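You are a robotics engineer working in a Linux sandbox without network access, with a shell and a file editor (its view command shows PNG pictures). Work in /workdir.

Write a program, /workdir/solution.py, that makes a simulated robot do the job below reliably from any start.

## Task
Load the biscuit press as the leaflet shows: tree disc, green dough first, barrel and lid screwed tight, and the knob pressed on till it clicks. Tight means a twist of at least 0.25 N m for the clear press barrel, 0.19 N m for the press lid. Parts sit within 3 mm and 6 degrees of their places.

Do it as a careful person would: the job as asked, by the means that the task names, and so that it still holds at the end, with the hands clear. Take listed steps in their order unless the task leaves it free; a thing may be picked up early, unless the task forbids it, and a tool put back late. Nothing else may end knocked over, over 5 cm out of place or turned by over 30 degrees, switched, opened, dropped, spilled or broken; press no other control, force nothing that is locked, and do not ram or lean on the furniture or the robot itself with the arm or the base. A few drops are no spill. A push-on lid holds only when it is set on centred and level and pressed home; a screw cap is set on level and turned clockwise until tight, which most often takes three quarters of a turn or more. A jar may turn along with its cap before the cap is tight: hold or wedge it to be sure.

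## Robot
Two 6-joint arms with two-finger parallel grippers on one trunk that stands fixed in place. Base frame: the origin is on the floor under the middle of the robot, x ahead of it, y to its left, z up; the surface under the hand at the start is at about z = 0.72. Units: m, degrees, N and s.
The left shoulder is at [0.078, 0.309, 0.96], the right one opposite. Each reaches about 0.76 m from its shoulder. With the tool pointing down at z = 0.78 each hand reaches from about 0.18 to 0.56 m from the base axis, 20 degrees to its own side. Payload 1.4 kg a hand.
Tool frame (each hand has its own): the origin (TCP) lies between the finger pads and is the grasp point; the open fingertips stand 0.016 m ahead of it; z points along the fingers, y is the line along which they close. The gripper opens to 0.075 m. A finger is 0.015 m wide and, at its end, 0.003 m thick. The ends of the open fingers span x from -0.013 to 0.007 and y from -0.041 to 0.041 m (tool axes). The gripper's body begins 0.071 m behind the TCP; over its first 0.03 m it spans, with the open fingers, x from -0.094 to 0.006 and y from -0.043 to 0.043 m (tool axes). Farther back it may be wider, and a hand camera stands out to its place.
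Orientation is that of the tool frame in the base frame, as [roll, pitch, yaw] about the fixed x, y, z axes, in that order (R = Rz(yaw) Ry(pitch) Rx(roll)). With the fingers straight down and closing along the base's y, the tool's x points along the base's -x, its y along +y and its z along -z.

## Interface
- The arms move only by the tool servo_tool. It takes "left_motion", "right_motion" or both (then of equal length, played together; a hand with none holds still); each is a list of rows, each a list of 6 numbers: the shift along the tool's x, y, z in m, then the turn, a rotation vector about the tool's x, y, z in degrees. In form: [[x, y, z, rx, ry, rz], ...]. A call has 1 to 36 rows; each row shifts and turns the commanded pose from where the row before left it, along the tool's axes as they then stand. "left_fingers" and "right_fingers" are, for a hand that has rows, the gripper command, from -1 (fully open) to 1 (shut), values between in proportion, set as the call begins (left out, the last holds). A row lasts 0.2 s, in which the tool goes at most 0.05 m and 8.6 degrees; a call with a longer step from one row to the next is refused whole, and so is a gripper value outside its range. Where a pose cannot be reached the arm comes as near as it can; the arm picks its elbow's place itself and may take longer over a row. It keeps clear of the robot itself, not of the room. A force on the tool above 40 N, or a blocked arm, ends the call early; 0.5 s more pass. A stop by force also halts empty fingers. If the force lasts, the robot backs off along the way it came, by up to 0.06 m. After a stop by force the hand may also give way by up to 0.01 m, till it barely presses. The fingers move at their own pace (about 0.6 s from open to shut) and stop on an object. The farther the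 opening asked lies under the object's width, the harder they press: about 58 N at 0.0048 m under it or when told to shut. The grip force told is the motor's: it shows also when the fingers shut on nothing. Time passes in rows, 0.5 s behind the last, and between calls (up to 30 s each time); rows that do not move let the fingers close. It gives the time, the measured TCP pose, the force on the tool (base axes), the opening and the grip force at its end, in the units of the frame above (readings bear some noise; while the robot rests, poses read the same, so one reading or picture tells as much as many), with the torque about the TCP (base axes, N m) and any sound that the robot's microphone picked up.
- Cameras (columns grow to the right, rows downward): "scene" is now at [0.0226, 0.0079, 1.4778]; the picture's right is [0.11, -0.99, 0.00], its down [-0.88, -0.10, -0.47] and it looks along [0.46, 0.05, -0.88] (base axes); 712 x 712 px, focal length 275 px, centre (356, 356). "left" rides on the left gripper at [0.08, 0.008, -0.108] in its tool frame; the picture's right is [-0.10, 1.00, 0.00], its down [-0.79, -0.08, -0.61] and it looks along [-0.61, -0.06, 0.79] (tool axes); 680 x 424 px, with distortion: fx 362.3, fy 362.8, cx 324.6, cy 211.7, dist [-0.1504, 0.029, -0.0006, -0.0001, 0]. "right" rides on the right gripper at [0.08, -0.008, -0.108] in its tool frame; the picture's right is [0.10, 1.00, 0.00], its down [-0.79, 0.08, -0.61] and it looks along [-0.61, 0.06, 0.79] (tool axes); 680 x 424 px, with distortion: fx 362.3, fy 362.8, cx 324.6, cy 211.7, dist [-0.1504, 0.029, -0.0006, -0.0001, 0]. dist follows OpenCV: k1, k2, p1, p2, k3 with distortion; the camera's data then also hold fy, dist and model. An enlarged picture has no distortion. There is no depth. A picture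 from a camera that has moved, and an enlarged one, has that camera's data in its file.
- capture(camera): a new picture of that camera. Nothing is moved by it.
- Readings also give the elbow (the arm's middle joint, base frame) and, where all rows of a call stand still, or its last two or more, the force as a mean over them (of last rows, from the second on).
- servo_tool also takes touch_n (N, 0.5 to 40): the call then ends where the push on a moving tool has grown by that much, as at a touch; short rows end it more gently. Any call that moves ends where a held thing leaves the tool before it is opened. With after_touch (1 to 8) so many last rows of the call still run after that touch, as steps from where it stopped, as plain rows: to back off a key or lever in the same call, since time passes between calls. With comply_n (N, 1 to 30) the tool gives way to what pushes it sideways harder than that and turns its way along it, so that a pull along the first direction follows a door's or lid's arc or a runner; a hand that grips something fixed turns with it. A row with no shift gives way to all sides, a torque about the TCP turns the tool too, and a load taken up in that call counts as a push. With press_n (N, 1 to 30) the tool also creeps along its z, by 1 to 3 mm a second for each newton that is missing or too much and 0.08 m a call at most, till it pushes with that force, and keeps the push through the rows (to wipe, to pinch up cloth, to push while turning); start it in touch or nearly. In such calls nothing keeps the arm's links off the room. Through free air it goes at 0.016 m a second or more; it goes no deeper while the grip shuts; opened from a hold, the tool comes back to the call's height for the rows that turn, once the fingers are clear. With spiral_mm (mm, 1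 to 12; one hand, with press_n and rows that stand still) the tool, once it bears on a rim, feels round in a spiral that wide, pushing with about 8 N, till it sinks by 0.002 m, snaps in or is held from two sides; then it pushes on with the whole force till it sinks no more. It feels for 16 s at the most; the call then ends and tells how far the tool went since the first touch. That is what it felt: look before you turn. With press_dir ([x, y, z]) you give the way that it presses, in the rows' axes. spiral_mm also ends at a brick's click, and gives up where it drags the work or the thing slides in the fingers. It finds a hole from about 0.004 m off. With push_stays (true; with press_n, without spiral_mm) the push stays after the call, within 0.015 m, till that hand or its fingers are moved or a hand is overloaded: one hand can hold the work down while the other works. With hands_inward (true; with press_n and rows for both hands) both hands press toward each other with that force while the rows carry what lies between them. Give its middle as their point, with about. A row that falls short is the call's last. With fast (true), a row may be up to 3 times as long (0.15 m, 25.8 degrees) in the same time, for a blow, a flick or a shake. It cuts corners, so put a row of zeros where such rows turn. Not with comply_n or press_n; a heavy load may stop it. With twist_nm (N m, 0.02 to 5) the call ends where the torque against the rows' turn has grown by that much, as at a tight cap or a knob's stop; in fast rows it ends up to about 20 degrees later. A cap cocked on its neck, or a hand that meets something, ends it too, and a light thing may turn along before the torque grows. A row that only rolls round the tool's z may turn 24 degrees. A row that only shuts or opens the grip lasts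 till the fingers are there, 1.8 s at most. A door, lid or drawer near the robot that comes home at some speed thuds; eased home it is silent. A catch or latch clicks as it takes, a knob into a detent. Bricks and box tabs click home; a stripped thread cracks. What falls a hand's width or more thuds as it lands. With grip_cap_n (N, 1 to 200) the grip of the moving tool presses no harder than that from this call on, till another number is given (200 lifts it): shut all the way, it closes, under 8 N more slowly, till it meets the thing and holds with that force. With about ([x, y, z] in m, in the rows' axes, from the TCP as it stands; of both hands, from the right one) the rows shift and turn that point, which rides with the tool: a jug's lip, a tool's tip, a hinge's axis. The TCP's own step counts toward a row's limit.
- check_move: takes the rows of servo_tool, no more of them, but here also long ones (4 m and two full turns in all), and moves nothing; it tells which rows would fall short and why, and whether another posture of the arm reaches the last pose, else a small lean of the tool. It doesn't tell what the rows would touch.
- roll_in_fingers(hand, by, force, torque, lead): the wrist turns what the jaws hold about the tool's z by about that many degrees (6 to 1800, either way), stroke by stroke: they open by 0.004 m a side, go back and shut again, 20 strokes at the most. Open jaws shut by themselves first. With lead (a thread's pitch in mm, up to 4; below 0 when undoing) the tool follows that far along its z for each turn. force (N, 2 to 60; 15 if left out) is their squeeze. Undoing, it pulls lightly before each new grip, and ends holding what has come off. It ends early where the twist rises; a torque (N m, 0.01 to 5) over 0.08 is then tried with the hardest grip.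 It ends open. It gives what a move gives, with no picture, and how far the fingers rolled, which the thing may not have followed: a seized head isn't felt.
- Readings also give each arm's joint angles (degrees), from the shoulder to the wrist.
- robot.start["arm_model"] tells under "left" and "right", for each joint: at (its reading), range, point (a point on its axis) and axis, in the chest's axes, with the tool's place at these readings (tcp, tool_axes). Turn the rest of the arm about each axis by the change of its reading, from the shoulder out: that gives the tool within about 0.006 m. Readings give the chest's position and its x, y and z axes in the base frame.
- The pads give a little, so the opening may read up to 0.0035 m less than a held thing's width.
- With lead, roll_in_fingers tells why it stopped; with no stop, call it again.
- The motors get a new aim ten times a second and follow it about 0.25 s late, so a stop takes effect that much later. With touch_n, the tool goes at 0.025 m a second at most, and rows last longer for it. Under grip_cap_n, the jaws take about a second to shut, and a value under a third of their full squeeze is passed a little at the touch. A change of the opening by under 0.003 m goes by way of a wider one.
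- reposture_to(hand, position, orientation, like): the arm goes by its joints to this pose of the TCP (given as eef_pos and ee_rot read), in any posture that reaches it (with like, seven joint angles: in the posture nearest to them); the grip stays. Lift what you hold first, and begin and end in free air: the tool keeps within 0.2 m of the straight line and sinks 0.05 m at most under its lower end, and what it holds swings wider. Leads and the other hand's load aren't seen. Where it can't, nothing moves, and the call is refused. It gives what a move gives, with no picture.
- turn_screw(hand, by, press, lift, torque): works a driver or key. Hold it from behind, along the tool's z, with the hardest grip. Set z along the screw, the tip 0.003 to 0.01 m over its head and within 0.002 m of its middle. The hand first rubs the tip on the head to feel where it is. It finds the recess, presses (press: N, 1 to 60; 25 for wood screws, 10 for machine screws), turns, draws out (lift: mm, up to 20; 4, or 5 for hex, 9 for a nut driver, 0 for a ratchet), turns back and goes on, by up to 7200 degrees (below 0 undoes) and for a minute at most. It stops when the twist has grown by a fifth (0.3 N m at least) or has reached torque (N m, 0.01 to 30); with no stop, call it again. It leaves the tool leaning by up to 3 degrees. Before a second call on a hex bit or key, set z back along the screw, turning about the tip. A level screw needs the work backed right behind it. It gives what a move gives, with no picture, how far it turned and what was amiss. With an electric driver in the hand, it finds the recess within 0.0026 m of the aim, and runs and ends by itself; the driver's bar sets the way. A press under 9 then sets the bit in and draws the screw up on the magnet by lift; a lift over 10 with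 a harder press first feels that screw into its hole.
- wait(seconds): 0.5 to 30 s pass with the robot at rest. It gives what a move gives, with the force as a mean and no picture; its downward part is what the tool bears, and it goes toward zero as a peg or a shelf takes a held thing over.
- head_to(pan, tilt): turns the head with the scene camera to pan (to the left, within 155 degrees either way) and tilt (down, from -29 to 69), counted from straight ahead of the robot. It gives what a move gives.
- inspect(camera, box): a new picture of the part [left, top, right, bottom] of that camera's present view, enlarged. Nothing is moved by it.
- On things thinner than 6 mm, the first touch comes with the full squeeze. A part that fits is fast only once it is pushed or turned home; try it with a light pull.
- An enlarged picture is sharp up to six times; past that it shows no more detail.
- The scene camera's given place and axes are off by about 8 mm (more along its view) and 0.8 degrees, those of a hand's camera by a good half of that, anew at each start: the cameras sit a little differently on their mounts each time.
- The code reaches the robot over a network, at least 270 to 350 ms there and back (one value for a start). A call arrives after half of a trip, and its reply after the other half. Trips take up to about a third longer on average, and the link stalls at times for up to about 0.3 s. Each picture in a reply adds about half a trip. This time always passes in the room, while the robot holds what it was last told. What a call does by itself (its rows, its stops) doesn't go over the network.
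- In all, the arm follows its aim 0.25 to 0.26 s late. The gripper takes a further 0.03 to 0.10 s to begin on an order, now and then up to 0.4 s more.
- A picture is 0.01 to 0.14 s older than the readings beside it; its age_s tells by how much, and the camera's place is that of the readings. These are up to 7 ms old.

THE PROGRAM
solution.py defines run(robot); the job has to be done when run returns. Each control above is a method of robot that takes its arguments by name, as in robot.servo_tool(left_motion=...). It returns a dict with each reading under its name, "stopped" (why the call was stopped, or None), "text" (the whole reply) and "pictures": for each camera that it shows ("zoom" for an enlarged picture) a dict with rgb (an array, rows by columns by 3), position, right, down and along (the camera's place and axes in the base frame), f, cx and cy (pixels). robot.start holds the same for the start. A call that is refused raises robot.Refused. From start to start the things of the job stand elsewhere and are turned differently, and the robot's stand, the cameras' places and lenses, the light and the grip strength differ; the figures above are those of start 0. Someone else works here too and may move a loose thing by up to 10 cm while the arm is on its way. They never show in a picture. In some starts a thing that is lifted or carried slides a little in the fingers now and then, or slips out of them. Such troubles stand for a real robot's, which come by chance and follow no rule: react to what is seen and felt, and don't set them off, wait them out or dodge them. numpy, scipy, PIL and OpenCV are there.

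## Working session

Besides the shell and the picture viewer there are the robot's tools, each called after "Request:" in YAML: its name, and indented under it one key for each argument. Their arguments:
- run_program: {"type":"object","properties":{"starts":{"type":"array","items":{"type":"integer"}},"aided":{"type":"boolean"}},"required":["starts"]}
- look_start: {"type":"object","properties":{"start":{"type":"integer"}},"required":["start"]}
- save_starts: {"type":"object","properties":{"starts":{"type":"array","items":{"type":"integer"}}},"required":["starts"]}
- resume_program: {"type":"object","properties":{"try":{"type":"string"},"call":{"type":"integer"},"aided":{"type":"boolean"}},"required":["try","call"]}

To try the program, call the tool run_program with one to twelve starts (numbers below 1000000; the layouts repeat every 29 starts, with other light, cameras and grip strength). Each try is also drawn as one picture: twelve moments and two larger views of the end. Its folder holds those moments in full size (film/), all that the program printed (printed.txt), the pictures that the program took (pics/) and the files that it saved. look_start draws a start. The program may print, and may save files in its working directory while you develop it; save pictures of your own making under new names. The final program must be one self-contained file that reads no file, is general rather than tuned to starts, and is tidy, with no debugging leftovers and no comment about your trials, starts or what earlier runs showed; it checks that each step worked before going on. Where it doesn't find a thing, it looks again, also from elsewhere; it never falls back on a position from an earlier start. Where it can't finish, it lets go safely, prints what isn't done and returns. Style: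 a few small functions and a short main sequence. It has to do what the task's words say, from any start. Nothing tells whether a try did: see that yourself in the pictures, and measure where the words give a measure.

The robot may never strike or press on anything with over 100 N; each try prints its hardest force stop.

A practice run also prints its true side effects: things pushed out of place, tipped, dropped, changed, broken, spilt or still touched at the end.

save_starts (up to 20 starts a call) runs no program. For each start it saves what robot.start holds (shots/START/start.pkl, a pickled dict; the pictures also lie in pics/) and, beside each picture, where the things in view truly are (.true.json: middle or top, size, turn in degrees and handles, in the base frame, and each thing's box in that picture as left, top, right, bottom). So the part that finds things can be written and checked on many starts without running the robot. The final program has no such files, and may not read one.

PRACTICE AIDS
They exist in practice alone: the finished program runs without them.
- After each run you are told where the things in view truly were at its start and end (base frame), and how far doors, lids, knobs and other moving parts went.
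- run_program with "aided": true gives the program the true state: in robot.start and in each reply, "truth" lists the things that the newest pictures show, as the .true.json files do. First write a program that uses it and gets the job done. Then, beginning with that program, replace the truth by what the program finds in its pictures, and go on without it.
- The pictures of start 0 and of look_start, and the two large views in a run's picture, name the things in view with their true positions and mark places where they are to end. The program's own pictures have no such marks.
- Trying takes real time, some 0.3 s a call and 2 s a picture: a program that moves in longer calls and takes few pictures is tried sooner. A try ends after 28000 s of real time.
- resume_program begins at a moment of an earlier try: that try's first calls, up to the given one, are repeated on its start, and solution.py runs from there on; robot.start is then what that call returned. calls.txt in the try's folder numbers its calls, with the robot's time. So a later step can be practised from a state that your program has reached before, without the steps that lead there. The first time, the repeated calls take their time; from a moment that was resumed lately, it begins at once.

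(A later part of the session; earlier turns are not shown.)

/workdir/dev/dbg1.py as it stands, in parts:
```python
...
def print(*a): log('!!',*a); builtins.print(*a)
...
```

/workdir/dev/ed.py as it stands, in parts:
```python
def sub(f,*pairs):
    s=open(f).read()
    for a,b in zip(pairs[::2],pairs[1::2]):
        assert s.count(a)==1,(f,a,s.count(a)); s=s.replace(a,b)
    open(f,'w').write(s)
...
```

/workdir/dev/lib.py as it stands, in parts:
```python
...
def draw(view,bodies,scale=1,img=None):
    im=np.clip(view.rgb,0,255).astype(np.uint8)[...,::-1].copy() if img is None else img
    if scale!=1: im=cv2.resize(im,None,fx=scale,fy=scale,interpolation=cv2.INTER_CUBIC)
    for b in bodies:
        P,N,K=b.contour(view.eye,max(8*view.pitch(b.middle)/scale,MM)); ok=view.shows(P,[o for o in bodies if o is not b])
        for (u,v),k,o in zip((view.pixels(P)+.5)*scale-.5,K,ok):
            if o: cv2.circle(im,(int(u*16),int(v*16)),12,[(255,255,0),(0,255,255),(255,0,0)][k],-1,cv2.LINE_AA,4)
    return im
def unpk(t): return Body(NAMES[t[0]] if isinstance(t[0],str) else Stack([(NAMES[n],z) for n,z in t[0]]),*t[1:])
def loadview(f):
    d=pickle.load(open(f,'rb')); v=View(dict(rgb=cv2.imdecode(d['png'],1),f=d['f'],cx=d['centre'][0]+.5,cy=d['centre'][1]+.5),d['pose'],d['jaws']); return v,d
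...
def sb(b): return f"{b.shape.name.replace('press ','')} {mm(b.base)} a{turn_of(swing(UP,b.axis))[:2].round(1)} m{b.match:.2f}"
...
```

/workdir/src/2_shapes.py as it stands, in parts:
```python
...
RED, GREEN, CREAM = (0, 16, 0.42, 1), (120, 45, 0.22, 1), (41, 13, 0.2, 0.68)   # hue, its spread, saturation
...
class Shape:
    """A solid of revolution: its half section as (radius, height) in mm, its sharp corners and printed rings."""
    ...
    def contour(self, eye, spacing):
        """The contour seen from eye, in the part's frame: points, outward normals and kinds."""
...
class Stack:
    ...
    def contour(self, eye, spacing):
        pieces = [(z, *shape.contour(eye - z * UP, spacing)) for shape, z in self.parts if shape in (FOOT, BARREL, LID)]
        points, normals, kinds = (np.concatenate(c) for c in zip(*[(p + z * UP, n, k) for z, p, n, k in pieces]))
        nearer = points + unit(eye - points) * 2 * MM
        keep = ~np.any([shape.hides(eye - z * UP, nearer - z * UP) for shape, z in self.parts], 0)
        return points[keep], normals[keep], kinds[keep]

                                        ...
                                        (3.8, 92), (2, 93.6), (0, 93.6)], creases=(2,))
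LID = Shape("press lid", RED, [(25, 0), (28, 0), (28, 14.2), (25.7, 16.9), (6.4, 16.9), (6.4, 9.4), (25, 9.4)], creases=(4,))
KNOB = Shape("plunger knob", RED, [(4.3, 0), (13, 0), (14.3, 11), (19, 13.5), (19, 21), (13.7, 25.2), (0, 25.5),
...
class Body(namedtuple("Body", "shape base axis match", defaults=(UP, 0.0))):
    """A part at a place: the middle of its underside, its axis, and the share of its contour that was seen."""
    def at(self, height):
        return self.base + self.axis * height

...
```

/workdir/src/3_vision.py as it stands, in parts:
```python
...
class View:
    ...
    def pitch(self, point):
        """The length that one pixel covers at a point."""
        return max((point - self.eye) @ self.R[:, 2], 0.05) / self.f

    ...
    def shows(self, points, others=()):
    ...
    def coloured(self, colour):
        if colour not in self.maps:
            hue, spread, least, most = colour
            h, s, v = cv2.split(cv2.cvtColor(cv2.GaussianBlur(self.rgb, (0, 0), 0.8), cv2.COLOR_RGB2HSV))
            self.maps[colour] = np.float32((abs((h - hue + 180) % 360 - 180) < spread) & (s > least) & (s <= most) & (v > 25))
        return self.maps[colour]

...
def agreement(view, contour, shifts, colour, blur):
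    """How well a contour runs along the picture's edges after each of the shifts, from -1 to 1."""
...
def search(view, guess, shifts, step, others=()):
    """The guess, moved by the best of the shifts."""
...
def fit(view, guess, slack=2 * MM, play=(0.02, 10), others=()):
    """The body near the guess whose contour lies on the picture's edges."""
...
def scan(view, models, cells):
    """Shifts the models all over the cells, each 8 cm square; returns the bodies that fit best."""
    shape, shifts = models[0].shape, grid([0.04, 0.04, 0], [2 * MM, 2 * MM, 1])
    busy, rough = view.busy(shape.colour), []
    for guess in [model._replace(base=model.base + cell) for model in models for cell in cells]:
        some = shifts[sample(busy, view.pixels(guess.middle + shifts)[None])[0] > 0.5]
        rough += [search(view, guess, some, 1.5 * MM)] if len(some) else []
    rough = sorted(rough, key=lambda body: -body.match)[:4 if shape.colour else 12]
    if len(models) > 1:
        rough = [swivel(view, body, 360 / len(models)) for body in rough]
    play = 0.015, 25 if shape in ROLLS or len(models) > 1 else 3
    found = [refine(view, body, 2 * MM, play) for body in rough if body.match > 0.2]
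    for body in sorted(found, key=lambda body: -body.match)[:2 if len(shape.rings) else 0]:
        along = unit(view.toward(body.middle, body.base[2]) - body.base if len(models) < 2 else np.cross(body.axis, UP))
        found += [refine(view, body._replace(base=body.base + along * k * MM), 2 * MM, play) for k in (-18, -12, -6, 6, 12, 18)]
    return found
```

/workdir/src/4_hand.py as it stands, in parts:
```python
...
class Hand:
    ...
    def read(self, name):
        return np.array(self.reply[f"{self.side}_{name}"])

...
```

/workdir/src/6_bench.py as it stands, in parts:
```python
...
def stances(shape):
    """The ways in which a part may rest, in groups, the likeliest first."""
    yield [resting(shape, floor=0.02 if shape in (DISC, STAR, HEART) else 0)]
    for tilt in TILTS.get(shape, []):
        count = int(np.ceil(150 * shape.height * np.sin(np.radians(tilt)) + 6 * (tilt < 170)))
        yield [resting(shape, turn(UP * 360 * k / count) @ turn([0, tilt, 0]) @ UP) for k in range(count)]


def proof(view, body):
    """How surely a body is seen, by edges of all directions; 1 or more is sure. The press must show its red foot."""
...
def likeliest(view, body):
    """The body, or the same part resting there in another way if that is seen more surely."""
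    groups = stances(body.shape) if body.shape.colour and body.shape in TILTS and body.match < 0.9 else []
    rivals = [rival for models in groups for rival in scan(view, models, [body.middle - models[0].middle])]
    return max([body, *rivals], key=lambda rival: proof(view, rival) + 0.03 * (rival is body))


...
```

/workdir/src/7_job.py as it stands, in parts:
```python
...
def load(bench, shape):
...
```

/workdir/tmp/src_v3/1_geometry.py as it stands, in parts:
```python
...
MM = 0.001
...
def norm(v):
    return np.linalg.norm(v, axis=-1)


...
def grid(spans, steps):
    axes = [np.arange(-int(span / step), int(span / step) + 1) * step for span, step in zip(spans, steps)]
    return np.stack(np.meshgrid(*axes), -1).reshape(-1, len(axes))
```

```bash
cd /workdir; cat mk.sh go.sh sm.sh lg2.sh; cat dev/dbg0.py dev/dbg1.py; cat dev/lib.py; cat dev/ed.py; cat dev/sm.py
```

```text
cat src/[1-9]*.py dev/dbg0.py dev/dbg1.py $1 > solution.py
python3 -m py_compile solution.py
sh mk.sh "dev/xgo.py $2"; echo "FROM=$1" >> solution.py
for d in runs/$1*; do echo $d; grep -E "^==|GRIP|OFF|SEAT|FELT|!!|^real" $d/log.txt | tr '\n' ';' | sed 's/  */ /g; s/== fetch/\n==/g; s/OFF //g; s/ tilt / t/g; s/== pass_rim \[\([0-9]*\)[^]]*\]/RIM\1/g; s/== put_in ;//g; s/press //g; s/ dough roll//g'; echo; done
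# lg2.sh RUN from to : log lines between call numbers
awk -v a=$2 -v b=$3 '{ if (match($0,/^#[0-9]+/)) n=substr($0,2,RLENGTH-1)+0; if (n>=a && n<=b) print }' runs/$1/log.txt | sed "s/ T\[[^]]*\]//; s/{'[a-z_]*': \(-\?[0-9.]\{3\}\)[0-9]*}/f\1/; s/^ *//; s/ dough roll//; s/ t[0-9]*\.[0-9] / /" | cut -c1-${4:-170}
import re,builtins,pickle,os
np.set_printoptions(precision=4,suppress=True,linewidth=200)
def log(*a):
    with open('log.txt','a') as f: builtins.print(re.sub(r'(?<=\S) +',' ',' '.join(map(str,a))).replace('[ ','[').replace(' ]',']'),file=f)
SH=dict(foot=FOOT,tree=DISC,star=STAR,heart=HEART,barrel=BARREL,green=GREEN_ROLL,cream=CREAM_ROLL,lid=LID,knob=KNOB,plunger=PLUNGER)
GAP=True
def mm(v): return np.round(np.array(v)*1e3,1)
def rp(L,h): return np.array(L[h+'_eef_pos']),Rotation.from_euler('xyz',L[h+'_ee_rot'],degrees=True).as_matrix()
class Spy:
    def __init__(s,r): s.r=r; s.Refused=r.Refused; s.start=r.start; 'scene' in r.start['pictures'] or r.start['pictures'].update(r.capture(camera='scene')['pictures']); s.truth={}; s.note(r.start,True); s.last=r.start; s.aim={h:rp(r.start,h) for h in ('left','right')}
    def note(s,rep,quiet=False):
        o=''
        for t in rep.get('truth') or []:
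            n=[k for k,v in SH.items() if t['name'].endswith(v.name)]; n=n[0] if n else t['name']
            key=(t['centre'],t.get('yaw'),t.get('tilt'))
            if n in s.truth and s.truth[n]!=key: o+=f" |{n} {[round(x*1e3) for x in key[0]]} y{key[1]} t{key[2]}"
            s.truth[n]=key
        return o
    def true(s,shape):
        n=[k for k,v in SH.items() if v is shape][0]
        return Body(shape,np.array(s.truth[n][0])-UP*shape.height/2)
    def __getattr__(s,name):
        def call(**kw):
            L=getattr(s.r,name)(**kw); n=s.r._n-1; s.n=n; o=s.note(L)
            h=kw.get('hand') or ('left' if 'left_motion' in kw else 'right' if 'right_motion' in kw else None)
            if name=='check_move':
                if 'short' in L['text'] or n<12: log(f'#{n}',L['text'][:200])
            elif h:
                s.last=L
                for row in kw.get(h+'_motion',[]): s.aim[h]=chain(s.aim[h],(np.array(row[:3]),turn(row[3:])))
                sg=1 if h=='left' else -1; gap=f"gap{mm(s.aim[h][0]-L[h+'_eef_pos'])}{(joints(sg,*s.aim[h])-joints(sg,*rp(L,h))).round(1)}" if GAP else ''
                pickle.dump((n,h,s.aim[h],{k:v for k,v in L.items() if k not in('pictures','text')}),open('replies.pkl','ab'))
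                extra=[l for l in L['text'].split('\n') if l and not l.startswith(('left_','right_','left joints','right joints','chest','head pan','time_s'))]
                opt={k:v for k,v in kw.items() if not k.endswith('_motion') and k!='hand'}
                log(f"#{n} t{L['time_s']} {h[0]} {mm(L[h+'_eef_pos'])} {gap} F{np.round(L[h+'_force']).astype(int)} T{L[h+'_wrist_torque']} w{mm(L[h+'_gripper_width'])} g{L[h+'_grasp_force']:.0f}",name if name!='servo_tool' else '',opt or '',*extra,o)
            elif o: log(f'#{n}',name,o)
            return L
        return call
def draw(view,bodies,scale=1):
    im=np.clip(view.rgb,0,255).astype(np.uint8)[...,::-1].copy()
    if scale!=1: im=cv2.resize(im,None,fx=scale,fy=scale,interpolation=cv2.INTER_CUBIC)
    for b in bodies:
        P,N,K=b.contour(view.eye,max(7*view.pitch(b.middle)/scale,MM)); ok=view.shows(P,[o for o in bodies if o is not b])
        for (u,v),k,o in zip((view.pixels(P)+.5)*scale-.5,K,ok):
            if o: cv2.circle(im,(int(u*16),int(v*16)),12,[(255,255,0),(0,255,255),(255,0,0)][k],-1,cv2.LINE_AA,4)
    return im
def sb(b): return f"{b.shape.name.replace('press ','')} {mm(b.base)} a{turn_of(swing(UP,b.axis))[:2].round(1)} m{b.match:.2f}"
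def pk(b): return ([k for k,v in SH.items() if v is b.shape][0],b.base,b.axis,b.match)
def dump(n,view,**kw):
    pickle.dump(dict(png=cv2.imencode('.png',np.clip(view.rgb,0,255).astype(np.uint8))[1],f=view.f,centre=view.centre,pose=(view.eye,view.R),jaws=view.jaws,**kw),open(f'v{n:03}.pkl','wb'))

# ---- debugging wrappers
GAP=False
def _wrap(name,show):
    f=globals()[name]
    def g(*a,**k):
        r=f(*a,**k); show(r,*a,**k); return r
    g.__name__=name; globals()[name]=g
def _enter(name,txt=lambda *a,**k:''):
    f=globals()[name]
    def g(*a,**k):
        log('==',name,txt(*a,**k))
        return f(*a,**k)
    g.__name__=name; globals()[name]=g
def print(*a): log('!!',*a); builtins.print(*a)
def pk(b): return ([k for k,v in SH.items() if v is b.shape][0] if not isinstance(b.shape,Stack) else [(pk(Body(s,0))[0],z) for s,z in b.shape.parts],b.base,b.axis,b.match)
def _rec(r,view,guess,others,args):
    log(f'   see@{SPY.n}',sb(r),'d',mm(r.base-guess.base))
    view.rec=getattr(view,'rec',[])+[dict(guess=pk(guess),found=pk(r),others=[pk(o) for o in others],args=args)]
    dump(SPY.n,view,rec=view.rec)
_wrap('seek',lambda r,view,guess,spread,others=():_rec(r,view,guess,others,spread))
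def _rel(part,press):
    b=part.seen_from((press.base,swing(UP,press.axis))); return f'{mm(b.base)} tilt {angle(b.axis,UP):.1f}'
_wrap('sight',lambda r,hand,*a:log('   OFF',_rel(hand.load,r)))
_wrap('check_seat',lambda r,*a:log('   SEAT',_rel(r[1],r[0]),round(r[1].match,2)))
_wrap('dough_in',lambda r,*a:log('   DOUGH',round(r,2)))
_wrap('best_grip',lambda r,*a:log('   GRIP',r.hand.side[0],round(angle(r.held.axis,-UP)),f's{r.score:.0f}'))
_wrap('stroke',lambda r,hand,push:log('   FELT',np.round(np.array(r)*100).astype(int)) if r else 0)
_enter('fetch',lambda b,g,goal,*a:goal[0].shape.name); _enter('tighten'); _enter('set_down')
_enter('put_in'); _enter('pass_rim',lambda h,p,R,*a:mm(a))
_chart=Bench.chart
def chart(self,view):
    _chart(self,view); o=''
    for s,b in self.parts.items():
        n=pk(b)[0]; e=b.middle-SPY.true(s).middle if n in SPY.truth else np.zeros(3)
        o+=f' {n}{b.match*100:.0f}'+(f'!!{mm(e)}' if norm(e)>.04 else '')
    log(f'   survey@{SPY.n}',o); dump(SPY.n,view,rec=[dict(found=pk(b)) for b in self.parts.values()])
Bench.chart=chart
_cmp=Hand.compare
def compare(self,seen,known):
    log('   drift',mm(self.drift),'->',mm(seen.base-known.base),'offs',self.offsets.round(1)); _cmp(self,seen,known)
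Hand.compare=compare
_sv=Bench.survey
def survey(self,n):
    import time
    if time.time()-T0>LIMIT: raise Trouble('out of time')
    _sv(self,n)
Bench.survey=survey
import time; T0=time.time(); LIMIT=2700
_run=run
def run(robot):
    global SPY
    import time; SPY=Spy(robot); t0=time.time(); _run(SPY); log('real',round(time.time()-t0),'cpu',round(time.process_time()))
_wrap('likeliest',lambda r,view,body:log('   LIKE',sb(body),round(proof(view,body),2),'->',sb(r),round(proof(view,r),2)) if r is not body else 0)
_views=Bench.views
def views(self):
    for k,v in enumerate(_views(self)):
        if k: dump(SPY.n,v,rec=[],truth=dict(SPY.truth)); log(f'   view{k}@{SPY.n}')
        yield v
Bench.views=views
import glob,pickle,time,sys,os
exec(''.join(open(f).read()+'\n' for f in sorted(glob.glob('/workdir/src/[0-9]*.py'))))
np.set_printoptions(precision=4,suppress=True,linewidth=170)
NAMES=dict(foot=FOOT,tree=DISC,star=STAR,heart=HEART,barrel=BARREL,green=GREEN_ROLL,cream=CREAM_ROLL,lid=LID,knob=KNOB,plunger=PLUNGER)
def loadpic(tag):
    c,rep,tr=pickle.load(open(tag+'.pkl','rb')); c['rgb']=cv2.imread(tag+'.png')[...,::-1].copy(); return c,rep,tr
def true_body(tr,shape):
    t=[t for t in tr if t['name'].endswith(shape.name)]
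    if not t: return None
    return Body(shape,np.array(t[0]['centre'])-UP*shape.height/2)
def draw(view,bodies,scale=1,img=None):
    im=np.clip(view.rgb,0,255).astype(np.uint8)[...,::-1].copy() if img is None else img
    if scale!=1: im=cv2.resize(im,None,fx=scale,fy=scale,interpolation=cv2.INTER_CUBIC)
    for b in bodies:
        P,N,K=b.contour(view.eye,max(8*view.pitch(b.middle)/scale,MM)); ok=view.shows(P,[o for o in bodies if o is not b])
        for (u,v),k,o in zip((view.pixels(P)+.5)*scale-.5,K,ok):
            if o: cv2.circle(im,(int(u*16),int(v*16)),12,[(255,255,0),(0,255,255),(255,0,0)][k],-1,cv2.LINE_AA,4)
    return im
def unpk(t): return Body(NAMES[t[0]] if isinstance(t[0],str) else Stack([(NAMES[n],z) for n,z in t[0]]),*t[1:])
def loadview(f):
    d=pickle.load(open(f,'rb')); v=View(dict(rgb=cv2.imdecode(d['png'],1),f=d['f'],cx=d['centre'][0]+.5,cy=d['centre'][1]+.5),d['pose'],d['jaws']); return v,d
def mm(v): return np.round(np.array(v)*1e3,1)
def sb(b): return f"{b.shape.name.replace('press ','')} {mm(b.base)} a{turn_of(swing(UP,b.axis))[:2].round(1)} m{b.match:.2f}"
def replies(d):
    o=[]
    with open(d+'/replies.pkl','rb') as f:
        while True:
            try: o.append(pickle.load(f))
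            except EOFError: return o
def rp(L,h): return np.array(L[h+'_eef_pos']),Rotation.from_euler('xyz',L[h+'_ee_rot'],degrees=True).as_matrix()
def pano(d):
    if os.path.exists(d+'/pano.pkl'):
        a,b,tr=pickle.load(open(d+'/pano.pkl','rb')); a['rgb']=cv2.imread(d+'/pano.png')[...,::-1].copy()
    else:
        a,_,_=loadpic(d+'/half_0'); b,_,_=loadpic(d+'/half_1'); tr=pickle.load(open(d+'/truth.pkl','rb')); k=a['f']/b['f']
        im=cv2.warpAffine(b['rgb'],np.array([[k,0,a['cx']-.5-k*(b['cx']-.5)],[0,k,a['cy']-.5-k*(b['cy']-.5)]]),(int(a['cx']+k*(712-b['cx']))-1,712),flags=cv2.INTER_CUBIC,borderMode=cv2.BORDER_REPLICATE)
        im[:,:705]=a['rgb'][:,:705]; a['rgb']=im
    return View(a,camera_pose(a)),tr
PANOS=sorted(glob.glob('/workdir/runs/008_start*')+glob.glob('/workdir/runs/030_start*'))
def sub(f,*pairs):
    s=open(f).read()
    for a,b in zip(pairs[::2],pairs[1::2]):
        assert s.count(a)==1,(f,a,s.count(a)); s=s.replace(a,b)
    open(f,'w').write(s)
def cut(f,a,b,new):
    s=open(f).read(); i=s.index(a); j=s.index(b,i) if b else len(s); open(f,'w').write(s[:i]+new+s[j:])
import re,sys,glob
# compact summary of a batch
for d in sorted(glob.glob('/workdir/runs/'+sys.argv[1]+'*'),key=lambda d:int(d.split('start')[1])):
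    o=[];n=0;last=''
    def flush():
        global n
        if n: o.append(f'x{n}'); n=0
    for l in open(d+'/log.txt'):
        l=l.strip().replace('press ','').replace(' dough roll','').replace('plunger knob','knob').replace(' disc','')
        m=re.match(r'#(\d+)',l); last=m[1] if m else last
        if l.startswith('OFF'): n+=1
        elif l.startswith('== fetch'): flush(); o.append('| '+l.split()[2][:3])
        elif l.startswith('== put_in'): o.append(grip)
        elif l.startswith('GRIP'): grip=''.join(l.split()[1:3])
        elif l.startswith('== set_down'): flush(); o.append(grip+'down')
        elif l.startswith('== tighten'): flush(); o.append('| T')
        elif l.startswith('SEAT'): flush(); v=re.findall(r'-?[\d.]+',l); o.append(f'z{v[2]}'+(f'({v[0]},{v[1]},t{v[3]},m{v[4]})' if max(abs(float(v[0])),abs(float(v[1])))>1.2 or float(v[3])>2 or float(v[4])<.55 else ''))
        elif l.startswith('FELT'): o.append(l[5:])
        elif l.startswith('!!'): flush(); t=f'\n   !!@{last} '+l.split(':',1)[-1].strip()[:70]; o.append(t) if t.split(' ',4)[-1]!=(o[-1].split(' ',4)[-1] if o else '') else 0
        elif l.startswith('survey') and '!!' in l: o.append(' '.join(re.findall(r'\w+!!\[.*?\]',l)))
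        elif l.startswith('real'): o.append(l)
        elif m and re.search('stopped|short',l): o.append(f'<{last}:'+re.search('(stopped|short).{0,70}',l)[0]+'>')
    print(d.split('/')[-1],' '.join(o)[:int(sys.argv[2]) if len(sys.argv)>2 else 1100])
```

View /workdir/start0/pics/000_scene.png

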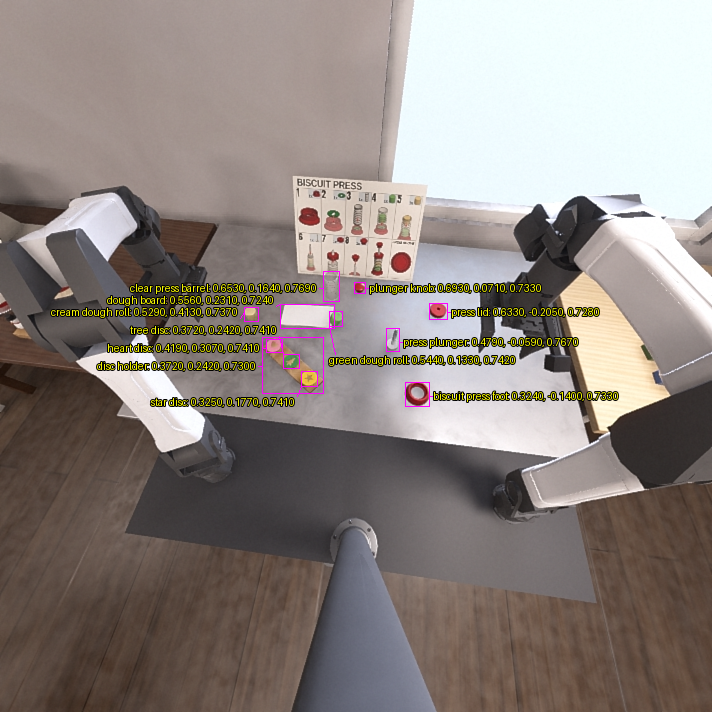

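```bash
cd /workdir; cat dev/sv.py; python3 dev/sv.py 039_start1 109 112 119; grep -n "LIKE\|see@109\|see@112\|see@119" runs/039_start1/log.txt | head -20; tail -3 runs/039_start1/calls.txt
```

```text
# sv.py RUNDIR n n n ... : montage of saved views with found bodies
exec(open('/workdir/dev/lib.py').read())
d=glob.glob('/workdir/runs/'+sys.argv[1])[0]; ims=[]
for n in sys.argv[2:]:
    if not n.isdigit(): d=glob.glob('/workdir/runs/'+n)[0]; continue
    v,r=loadview(f'{d}/v{int(n):03}.pkl'); last={}
    for x in r['rec']: last[str(x['found'][0])]=unpk(x['found'])
    im=draw(v,list(last.values())); im=cv2.resize(im,(680,424)) if im.shape[:2]!=(424,680) else im
    cv2.putText(im,n,(5,20),0,.7,(0,0,255),2); ims.append(im)
if len(ims)%2 and len(ims)>1: ims.append(ims[0]*0)
cv2.imwrite('/workdir/tmp/m.png',np.vstack([np.hstack(ims[i:i+2]) for i in range(0,len(ims),2)]))
106:   see@109 lid [414.9 243.5 721.4] a[0.3 1.] m0.67 d [0.2 0.3 2.3]
107:   see@109 lid [414.9 243.5 721.4] a[0.3 1.] m0.67 d [-0. 0. 0.]
111:   see@112 lid [415.8 242.9 721.8] a[-0.4 1.7] m0.66 d [-0.6 -0.1 0.3]
117:   see@119 lid [378.1 96.5 929.3] a[0.1 -0.6] m0.57 d [0.3 -0.3 -0.5]
118:   see@119 foot [342.9 -1.9 720.1] a[-0. -0.3] m0.77 d [0.1 -1.6 -1.4]
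119:   see@119 press [342.8 -2.4 719.6] a[-0.2 -0.1] m0.78 d [-0. -0.4 -0.6]
1466:   see@1091 lid [342.5 -2.4 838.5] a[-0.2 0.1] m0.61 d [0. 0.1 0.1]
1467:   see@1091 press [342.7 -3.3 719.5] a[-0.2 0.1] m0.80 d [-0.4 -0. -0.5]
1470:   see@1094 lid [343.1 -3. 836.7] a[-0.6 -0.2] m0.63 d [-0. -0.1 -0.1]
1471:   see@1094 press [342.7 -3. 719.1] a[-0.2 0.2] m0.81 d [-0. 0.3 -0.4]
1475:   see@1097 lid [343.8 -3.4 845.1] a[-0.5 -0.2] m0.66 d [-0. 0. 0.]
1476:   see@1097 press [343.2 -3.2 719.8] a[-0.2 0.2] m0.78 d [0.5 -0.2 0.7]
1604:   see@1191 lid [345.2 -2.4 836.8] a[-0.5 -0.3] m0.65 d [0. -0.1 -0.1]
1605:   see@1191 press [344.5 -2.3 719.2] a[-0.1 0.] m0.80 d [-0.3 -0.4 0.]
1609:   see@1194 lid [345.3 -0.7 844.3] a[-0.2 0.1] m0.61 d [-0. 0.1 0.]
1610:   see@1194 press [345.3 -1.8 719.9] a[-0.2 0.] m0.79 d [0.8 0.5 0.7]
1613:   see@1197 lid [344.2 -0.7 838.4] a[-0.3 -0.4] m0.61 d [0. 0. 0.]
1614:   see@1197 press [344.4 -2.8 719.4] a[-0.1 0.] m0.80 d [-0.9 -1. -0.5]
1617:   see@1199 lid [343.6 -1.5 837.4] a[-0.3 -0.4] m0.67 d [0. -0. -0.]
1618:   see@1199 press [343.4 -3.1 719.2] a[-0.1 0.1] m0.80 d [-1. -0.3 -0.1]
1851 2541.2 s check_move
1852 2546.9 s servo_tool
1853 2548.2 s servo_tool
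```

View /workdir/tmp/m.png

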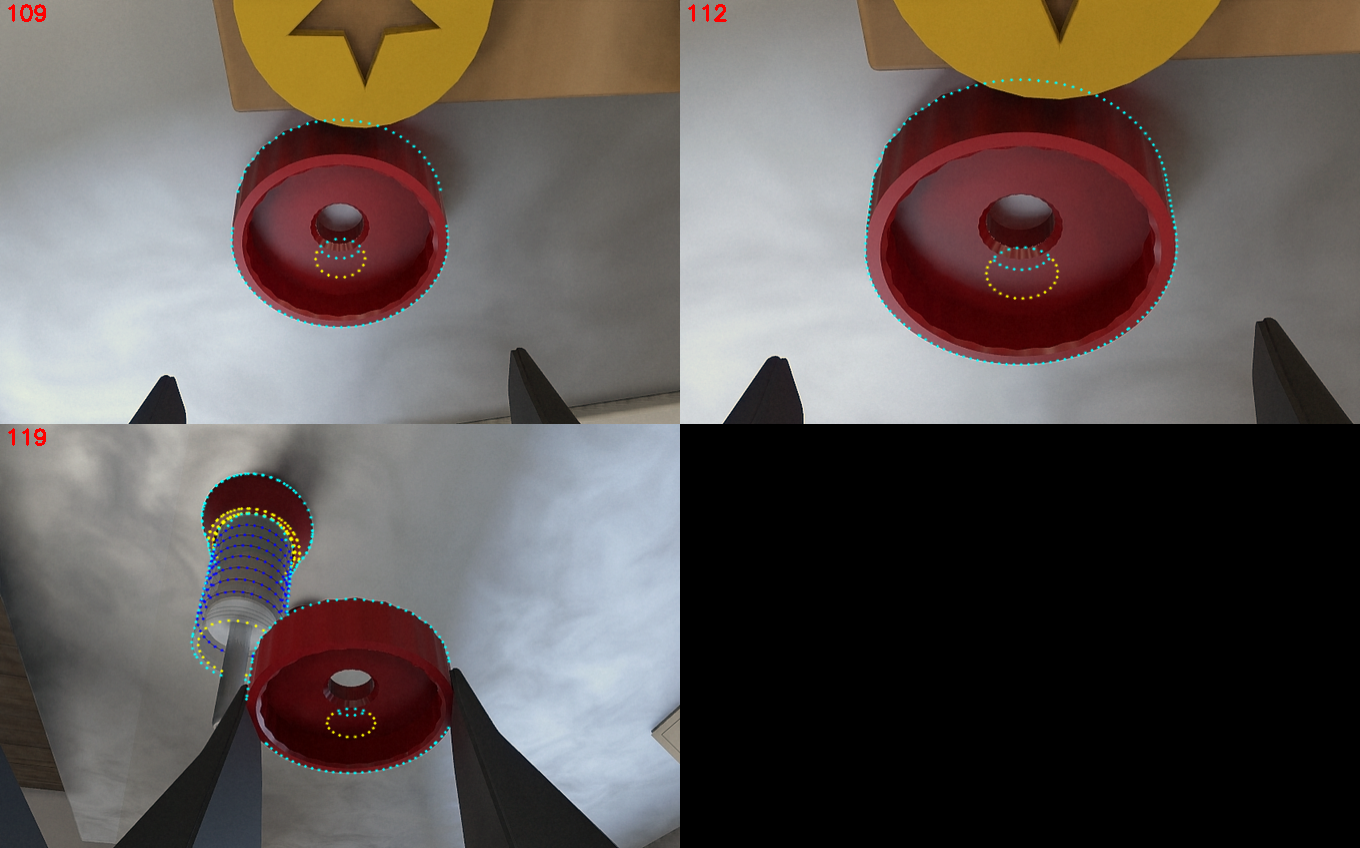

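```bash
cd /workdir; cat > dev/t20.py <<'E'
exec(open('/workdir/dev/lib.py').read())
L2=Shape("press lid", RED, [(24.6, 0), (28, 0), (28, 14.2), (25.7, 16.9), (6.4, 16.9), (6.4, 10.8), (7.8, 9.4), (24.6, 9.4)], creases=(0,1,4,6))
ims=[]
for n in (109,112,119):
    v,d=loadview(f'runs/039_start1/v{n}.pkl'); b=unpk(d['rec'][0]['found'])._replace(shape=L2)
    u=fit(v,b); f=fit(v,Body(L2,b.at(L2.height),-b.axis)); print(sb(u),proof(v,u),sb(f),proof(v,f))
    for models in stances(LID):
        t=time.time(); r=scan(v,[m._replace(shape=L2) for m in models],[b.middle-models[0].middle]); print(len(models),[(sb(x),round(proof(v,x),2)) for x in r],time.time()-t)
    g=Body(L2,b.at(L2.height),-b.axis); print('search',search(v,g,grid([.004,.004,0],[.002,.002,1]),.0015).match,search(v,b,grid([.004,.004,0],[.002,.002,1]),.0015).match)
    ims.append(draw(v,[f]))
ims.append(cv2.cvtColor(np.uint8(loadview('runs/039_start1/v109.pkl')[0].coloured(RED)*255),cv2.COLOR_GRAY2BGR))
cv2.imwrite('tmp/m.png',np.vstack([np.hstack(ims[:2]),np.hstack(ims[2:])]))
E
python3 dev/t20.py
```

```text
lid [414.9 243.5 721.5] a[0.3 0.9] m0.67 1.0918897211289853 lid [415.5 243.3 735.4] a[ -27.9 -177.4] m0.59 1.0943464765449613
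1 [('lid [414.9 243.5 721.4] a[0.2 0.5] m0.66', np.float64(1.09))] 0.047733306884765625
1 [] 0.009080886840820312
9 [] 0.21514534950256348
search 0.17433584446937792 0.22173497863413358
lid [415.8 242.9 721.8] a[-0.4  1.7] m0.65 1.0637643705941824 lid [416.8 242.7 735.5] a[ 100.3 -149.2] m0.56 0.9738847686740086
1 [] 0.020777225494384766
1 [] 0.009366035461425781
9 [] 0.2288224697113037
search 0.10099956861531986 0.1378816164121705
lid [378.1  96.6 929.4] a[ 0.2 -0.7] m0.57 1.0080521770903248 lid [377.9  96.5 943.8] a[153.2  89.7] m0.54 0.9595815779444037
1 [('lid [378.1  96.6 929.4] a[ 0.2 -0.6] m0.55', np.float64(1.0))] 0.04855537414550781
1 [('lid [377.9  96.6 943.8] a[152.5  91.2] m0.54', np.float64(0.96))] 0.04092884063720703
9 [] 0.2205824851989746
search 0.29076002324228334 0.30013152054172837
```

View /workdir/tmp/m.png

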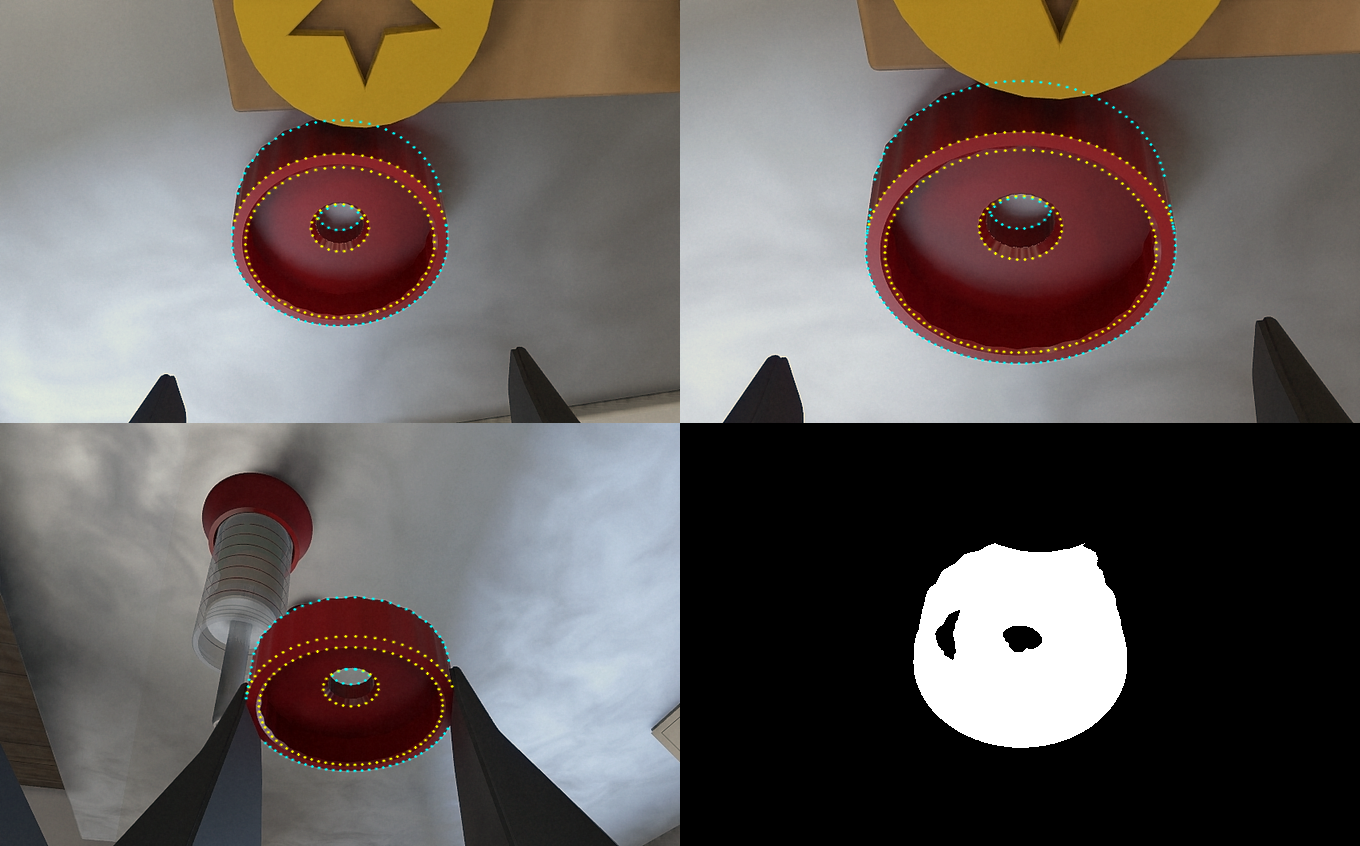

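```bash
cd /workdir; cat > dev/t20.py <<'E'
exec(open('/workdir/dev/lib.py').read())
L2=Shape("press lid", RED, [(25, 0), (28, 0), (28, 14.2), (25.7, 16.9), (6.4, 16.9), (6.4, 10.8), (7.8, 9.4), (25, 9.4)], creases=(4,6))
def inner(v,b):
    c=b.contour(v.eye,MM); r=norm(np.cross(c[0]-b.base,b.axis)); k=(r<.01)&v.shows(c[0])
    return agreement(v,[x[k] for x in c],np.zeros((1,3)),None,1.0)[0] if k.sum()>5 else np.nan
files=[]
for d in sorted(glob.glob('runs/03[4-9]*')):
    k=0
    for f in sorted(glob.glob(d+'/v*.pkl'),key=lambda f:int(f.split('/v')[1][:-4])):
        r=pickle.load(open(f,'rb'))['rec']
        if r and r[0]['found'][0]=='lid' and 'guess' in r[0]:
            k+=1
            if k<4: files.append(f)
            else: break
for f in files:
    v,d=loadview(f); b=unpk(d['rec'][0]['found'])._replace(shape=L2)
    u=fit(v,b); g=fit(v,Body(L2,b.at(L2.height-.002),-b.axis))
    print(f[5:],f'{u.match:.2f} {g.match:.2f} | {proof(v,u):.2f} {proof(v,g):.2f} | {inner(v,u):.2f} {inner(v,g):.2f}')
E
python3 dev/t20.py
```

```text
034_start1/v473.pkl 0.78 0.58 | 1.36 0.93 | 0.88 -0.01
034_start1/v477.pkl 0.76 0.58 | 1.33 0.94 | 0.86 -0.01
034_start1/v487.pkl 0.85 0.52 | 1.31 0.88 | 0.68 0.06
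034_start2/v388.pkl 0.83 0.56 | 1.35 0.97 | 0.71 0.02
034_start2/v392.pkl 0.78 0.56 | 1.32 0.93 | 0.62 0.05
034_start2/v400.pkl 0.73 0.47 | 1.24 0.89 | 0.69 0.00
034_start3/v355.pkl 0.91 0.57 | 1.44 0.96 | 0.89 -0.04
034_start3/v358.pkl 0.83 0.53 | 1.39 0.91 | 0.89 -0.03
034_start3/v365.pkl 0.85 0.42 | 1.33 0.78 | 0.69 0.06
034_start4/v355.pkl 0.82 0.55 | 1.35 0.99 | 0.75 0.10
034_start4/v358.pkl 0.80 0.55 | 1.37 0.92 | 0.81 0.08
034_start4/v373.pkl 0.79 0.53 | 1.34 0.95 | 0.74 0.08
034_start5/v334.pkl 0.83 0.60 | 1.39 0.99 | 0.87 -0.00
034_start5/v338.pkl 0.80 0.59 | 1.37 0.93 | 0.83 -0.01
034_start5/v344.pkl 0.77 0.45 | 1.25 0.83 | 0.68 0.02
034_start6/v443.pkl 0.82 0.62 | 1.35 1.01 | 0.73 0.03
034_start6/v446.pkl 0.79 0.60 | 1.33 0.93 | 0.70 -0.03
034_start6/v452.pkl 0.80 0.48 | 1.29 0.84 | 0.74 0.01
035_start10/v333.pkl 0.82 0.54 | 1.35 0.95 | 0.69 0.02
035_start10/v337.pkl 0.87 0.54 | 1.38 0.92 | 0.71 0.05
035_start10/v343.pkl 0.81 0.42 | 1.27 0.82 | 0.66 0.10
035_start11/v361.pkl 0.82 0.52 | 1.36 0.92 | 0.76 -0.05
035_start11/v365.pkl 0.80 0.54 | 1.35 0.90 | 0.74 0.01
035_start11/v374.pkl 0.75 0.41 | 1.21 0.80 | 0.64 0.02
035_start13/v366.pkl 0.79 0.59 | 1.28 0.89 | 0.67 -0.01
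035_start13/v371.pkl 0.81 0.63 | 1.27 0.89 | 0.73 0.00
035_start13/v380.pkl 0.77 0.52 | 1.29 0.83 | 0.79 0.07
035_start14/v381.pkl 0.37 0.28 | 0.53 0.46 | 0.02 -0.04
035_start14/v389.pkl 0.83 0.52 | 1.36 0.93 | 0.73 0.01
035_start14/v392.pkl 0.82 0.50 | 1.37 0.88 | 0.71 0.01
035_start7/v430.pkl 0.86 0.62 | 1.41 0.95 | 0.87 -0.04
035_start7/v433.pkl 0.76 0.64 | 1.34 0.93 | 0.86 -0.01
035_start7/v441.pkl 0.87 0.57 | 1.37 0.72 | 0.87 -0.01
035_start8/v361.pkl 0.82 0.60 | 1.39 0.96 | 0.91 0.06
035_start8/v365.pkl 0.83 0.60 | 1.40 0.95 | 0.90 0.01
035_start8/v374.pkl 0.90 0.61 | 1.36 0.93 | 0.85 0.07
035_start9/v483.pkl 0.50 0.45 | 0.54 0.42 | 0.02 0.05
035_start9/v491.pkl 0.82 0.67 | 1.37 1.02 | 0.85 0.06
035_start9/v494.pkl 0.77 0.69 | 1.34 0.95 | 0.83 -0.03
036_start1/v072.pkl 0.81 0.40 | 1.37 0.81 | 0.91 0.09
036_start1/v076.pkl 0.89 0.43 | 1.38 0.69 | 0.89 -0.03
036_start11/v267.pkl 0.85 0.52 | 1.40 0.92 | 0.92 -0.03
036_start11/v276.pkl 0.81 0.54 | 1.37 0.93 | 0.81 0.05
036_start11/v280.pkl 0.89 0.51 | 1.42 0.91 | 0.90 0.03
036_start2/v077.pkl 0.82 0.61 | 1.35 0.99 | 0.75 0.00
036_start2/v081.pkl 0.80 0.57 | 1.33 0.94 | 0.66 0.06
036_start2/v089.pkl 0.79 0.51 | 1.32 0.85 | 0.82 0.01
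036_start3/v061.pkl 0.91 0.57 | 1.44 0.96 | 0.89 -0.07
036_start3/v064.pkl 0.79 0.55 | 1.36 0.94 | 0.88 0.02
036_start5/v217.pkl 0.84 0.61 | 1.40 0.99 | 0.89 0.01
036_start5/v220.pkl 0.80 0.60 | 1.37 0.93 | 0.84 -0.02
036_start5/v228.pkl 0.91 0.52 | 1.38 0.70 | 0.81 0.00
036_start8/v299.pkl 0.83 0.62 | 1.39 1.00 | 0.91 0.06
036_start8/v303.pkl 0.79 0.55 | 1.36 0.94 | 0.88 0.02
039_start1/v109.pkl 0.67 0.75 | 1.09 1.17 | 0.16 0.68
039_start1/v112.pkl 0.65 0.76 | 1.06 1.13 | 0.20 0.67
039_start1/v119.pkl 0.57 0.71 | 1.01 1.14 | 0.09 0.68
```

```bash
cd /workdir; python3 - <<'E'
exec(open('dev/ed.py').read())
sub('src/2_shapes.py','''LID = Shape("press lid", RED, [(25, 0), (28, 0), (28, 14.2), (25.7, 16.9), (6.4, 16.9), (6.4, 9.4), (25, 9.4)], creases=(4,))''',
'''LID = Shape("press lid", RED, [(25, 0), (28, 0), (28, 14.2), (25.7, 16.9), (6.4, 16.9), (6.4, 10.8), (7.8, 9.4),
                               (25, 9.4)], creases=(4, 6))''')
sub('src/3_vision.py','for body in rough if body.match > 0.2]','for body in rough if body.match > min(0.2, 250 * view.pitch(body.base))]')
sub('src/6_bench.py','key=lambda rival: proof(view, rival) + 0.03 * (rival is body))','key=lambda rival: proof(view, rival) + rival.match + 0.05 * (rival is body))')
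E
cat > dev/t20.py <<'E'
exec(open('/workdir/dev/lib.py').read())
for d in sorted(glob.glob('runs/03[5-9]*')):
    k={}
    for f in sorted(glob.glob(d+'/v*.pkl'),key=lambda f:int(f.split('/v')[1][:-4])):
        r=pickle.load(open(f,'rb'))['rec']
        if r and r[0]['found'][0] in ('lid','knob','green','cream') and 'guess' in r[0] and r[0]['args']>=.03 :
            v,_=loadview(f); b=fit(v,unpk(r[0]['found'])); t=time.time(); l=likeliest(v,b)
            if l is not b: print(f[5:],sb(b),round(proof(v,b),2),'->',sb(l),round(proof(v,l),2),round(time.time()-t,1))
E
python3 dev/t20.py; grep -n -B3 -A12 "== fetch press lid" runs/039_start1/log.txt | head -30; sed -n 700,712p runs/039_start1/calls.txt
```

```text
035_start12/v373.pkl cream dough roll [206.4 171.1 725.4] a[-0.9 -0.9] m0.83 1.5 -> cream dough roll [206.6 171.  725.5] a[0.3 0.6] m0.91 1.53 0.5
036_start1/v312.pkl green dough roll [315.8 195.1 700. ] a[8.7 3.7] m0.24 0.23 -> green dough roll [275.7 197.5 718.5] a[-1.6  0.5] m1.00 0.99 0.4
036_start11/v305.pkl green dough roll [620.   64.3 721.4] a[0.1 2.5] m0.83 1.35 -> green dough roll [621.1  63.8 721.5] a[-1.2 -1. ] m0.92 1.42 0.6
039_start1/v109.pkl lid [414.9 243.5 721.5] a[0.3 0.9] m0.67 1.09 -> lid [415.  243.4 735.6] a[-130.   124.1] m0.75 1.17 0.4
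101-#103 t1191.6 l [303.9 506.5 968.8] F[2 2 1] T[0.01, -0.01, 0.01] w74.8 g0 {'left_fingers': -1.0} 
102-   survey@106 foot139 lid121 knob144 star150 heart142
103-   GRIP l 15 s57
104:== fetch press lid
105-#108 t1199.5 l [406.4 246.9 791.3] F[-1 1 2] T[0.01, 0.03, -0.04] w74.8 g0 {'left_fingers': -1.0} 
106-   see@109 lid [414.9 243.5 721.4] a[0.3 1.] m0.67 d [0.2 0.3 2.3]
107-   see@109 lid [414.9 243.5 721.4] a[0.3 1.] m0.67 d [-0. 0. 0.]
108-   drift [8.8 -8.2 -0.9] -> [10.5 -8.4 1.6] offs [0. -0. -0. -2.5 -0.6 0.9]
109-   GRIP l 15 s57
110-#111 t1202.3 l [402.3 247.5 776.3] F[-1 0 0] T[0.02, 0.05, -0.01] w74.8 g0 
111-   see@112 lid [415.8 242.9 721.8] a[-0.4 1.7] m0.66 d [-0.6 -0.1 0.3]
112-#114 t1205.3 l [402.6 247.6 741.5] F[-1 1 2] T[0.0, 0.05, -0.01] w74.8 g0 
113-#115 t1207.0 l [404.5 246.5 741.8] F[-2 1 2] T[0.06, 0.02, 0.0] w54.3 g58 {'left_fingers': 1.0} |lid [407, 244, 729] y164.0 t180
114-== put_in 
115-#117 t1211.3 l [369.7 107.8 940.8] F[0 1 -1] T[0.0, 0.01, 0.09] w54.3 g59 |lid [368, 102, 927] y103.0 t180 |star [348, 265, 741] y-102.0 t0 |disc holder [365, 343, 730] y-12.0 t0 |heart [381, 422, 741] y-102.0 t0
116-#118 t1212.6 l [369.8 105.7 949.6] F[-1 1 -2] T[0.01, -0.03, 0.02] w54.3 g59 |lid [368, 100, 936] y103.0 t178
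700 1183.2 s servo_tool
701 1184.7 s servo_tool
702 1185.1 s inspect
703 1186.2 s check_move
704 1191.6 s servo_tool
705 1192.9 s head_to
706 1193.3 s inspect
707 1193.8 s inspect
708 1196.2 s check_move
709 1199.5 s servo_tool
710 1199.8 s inspect
711 1200.9 s check_move
712 1202.3 s servo_tool
```

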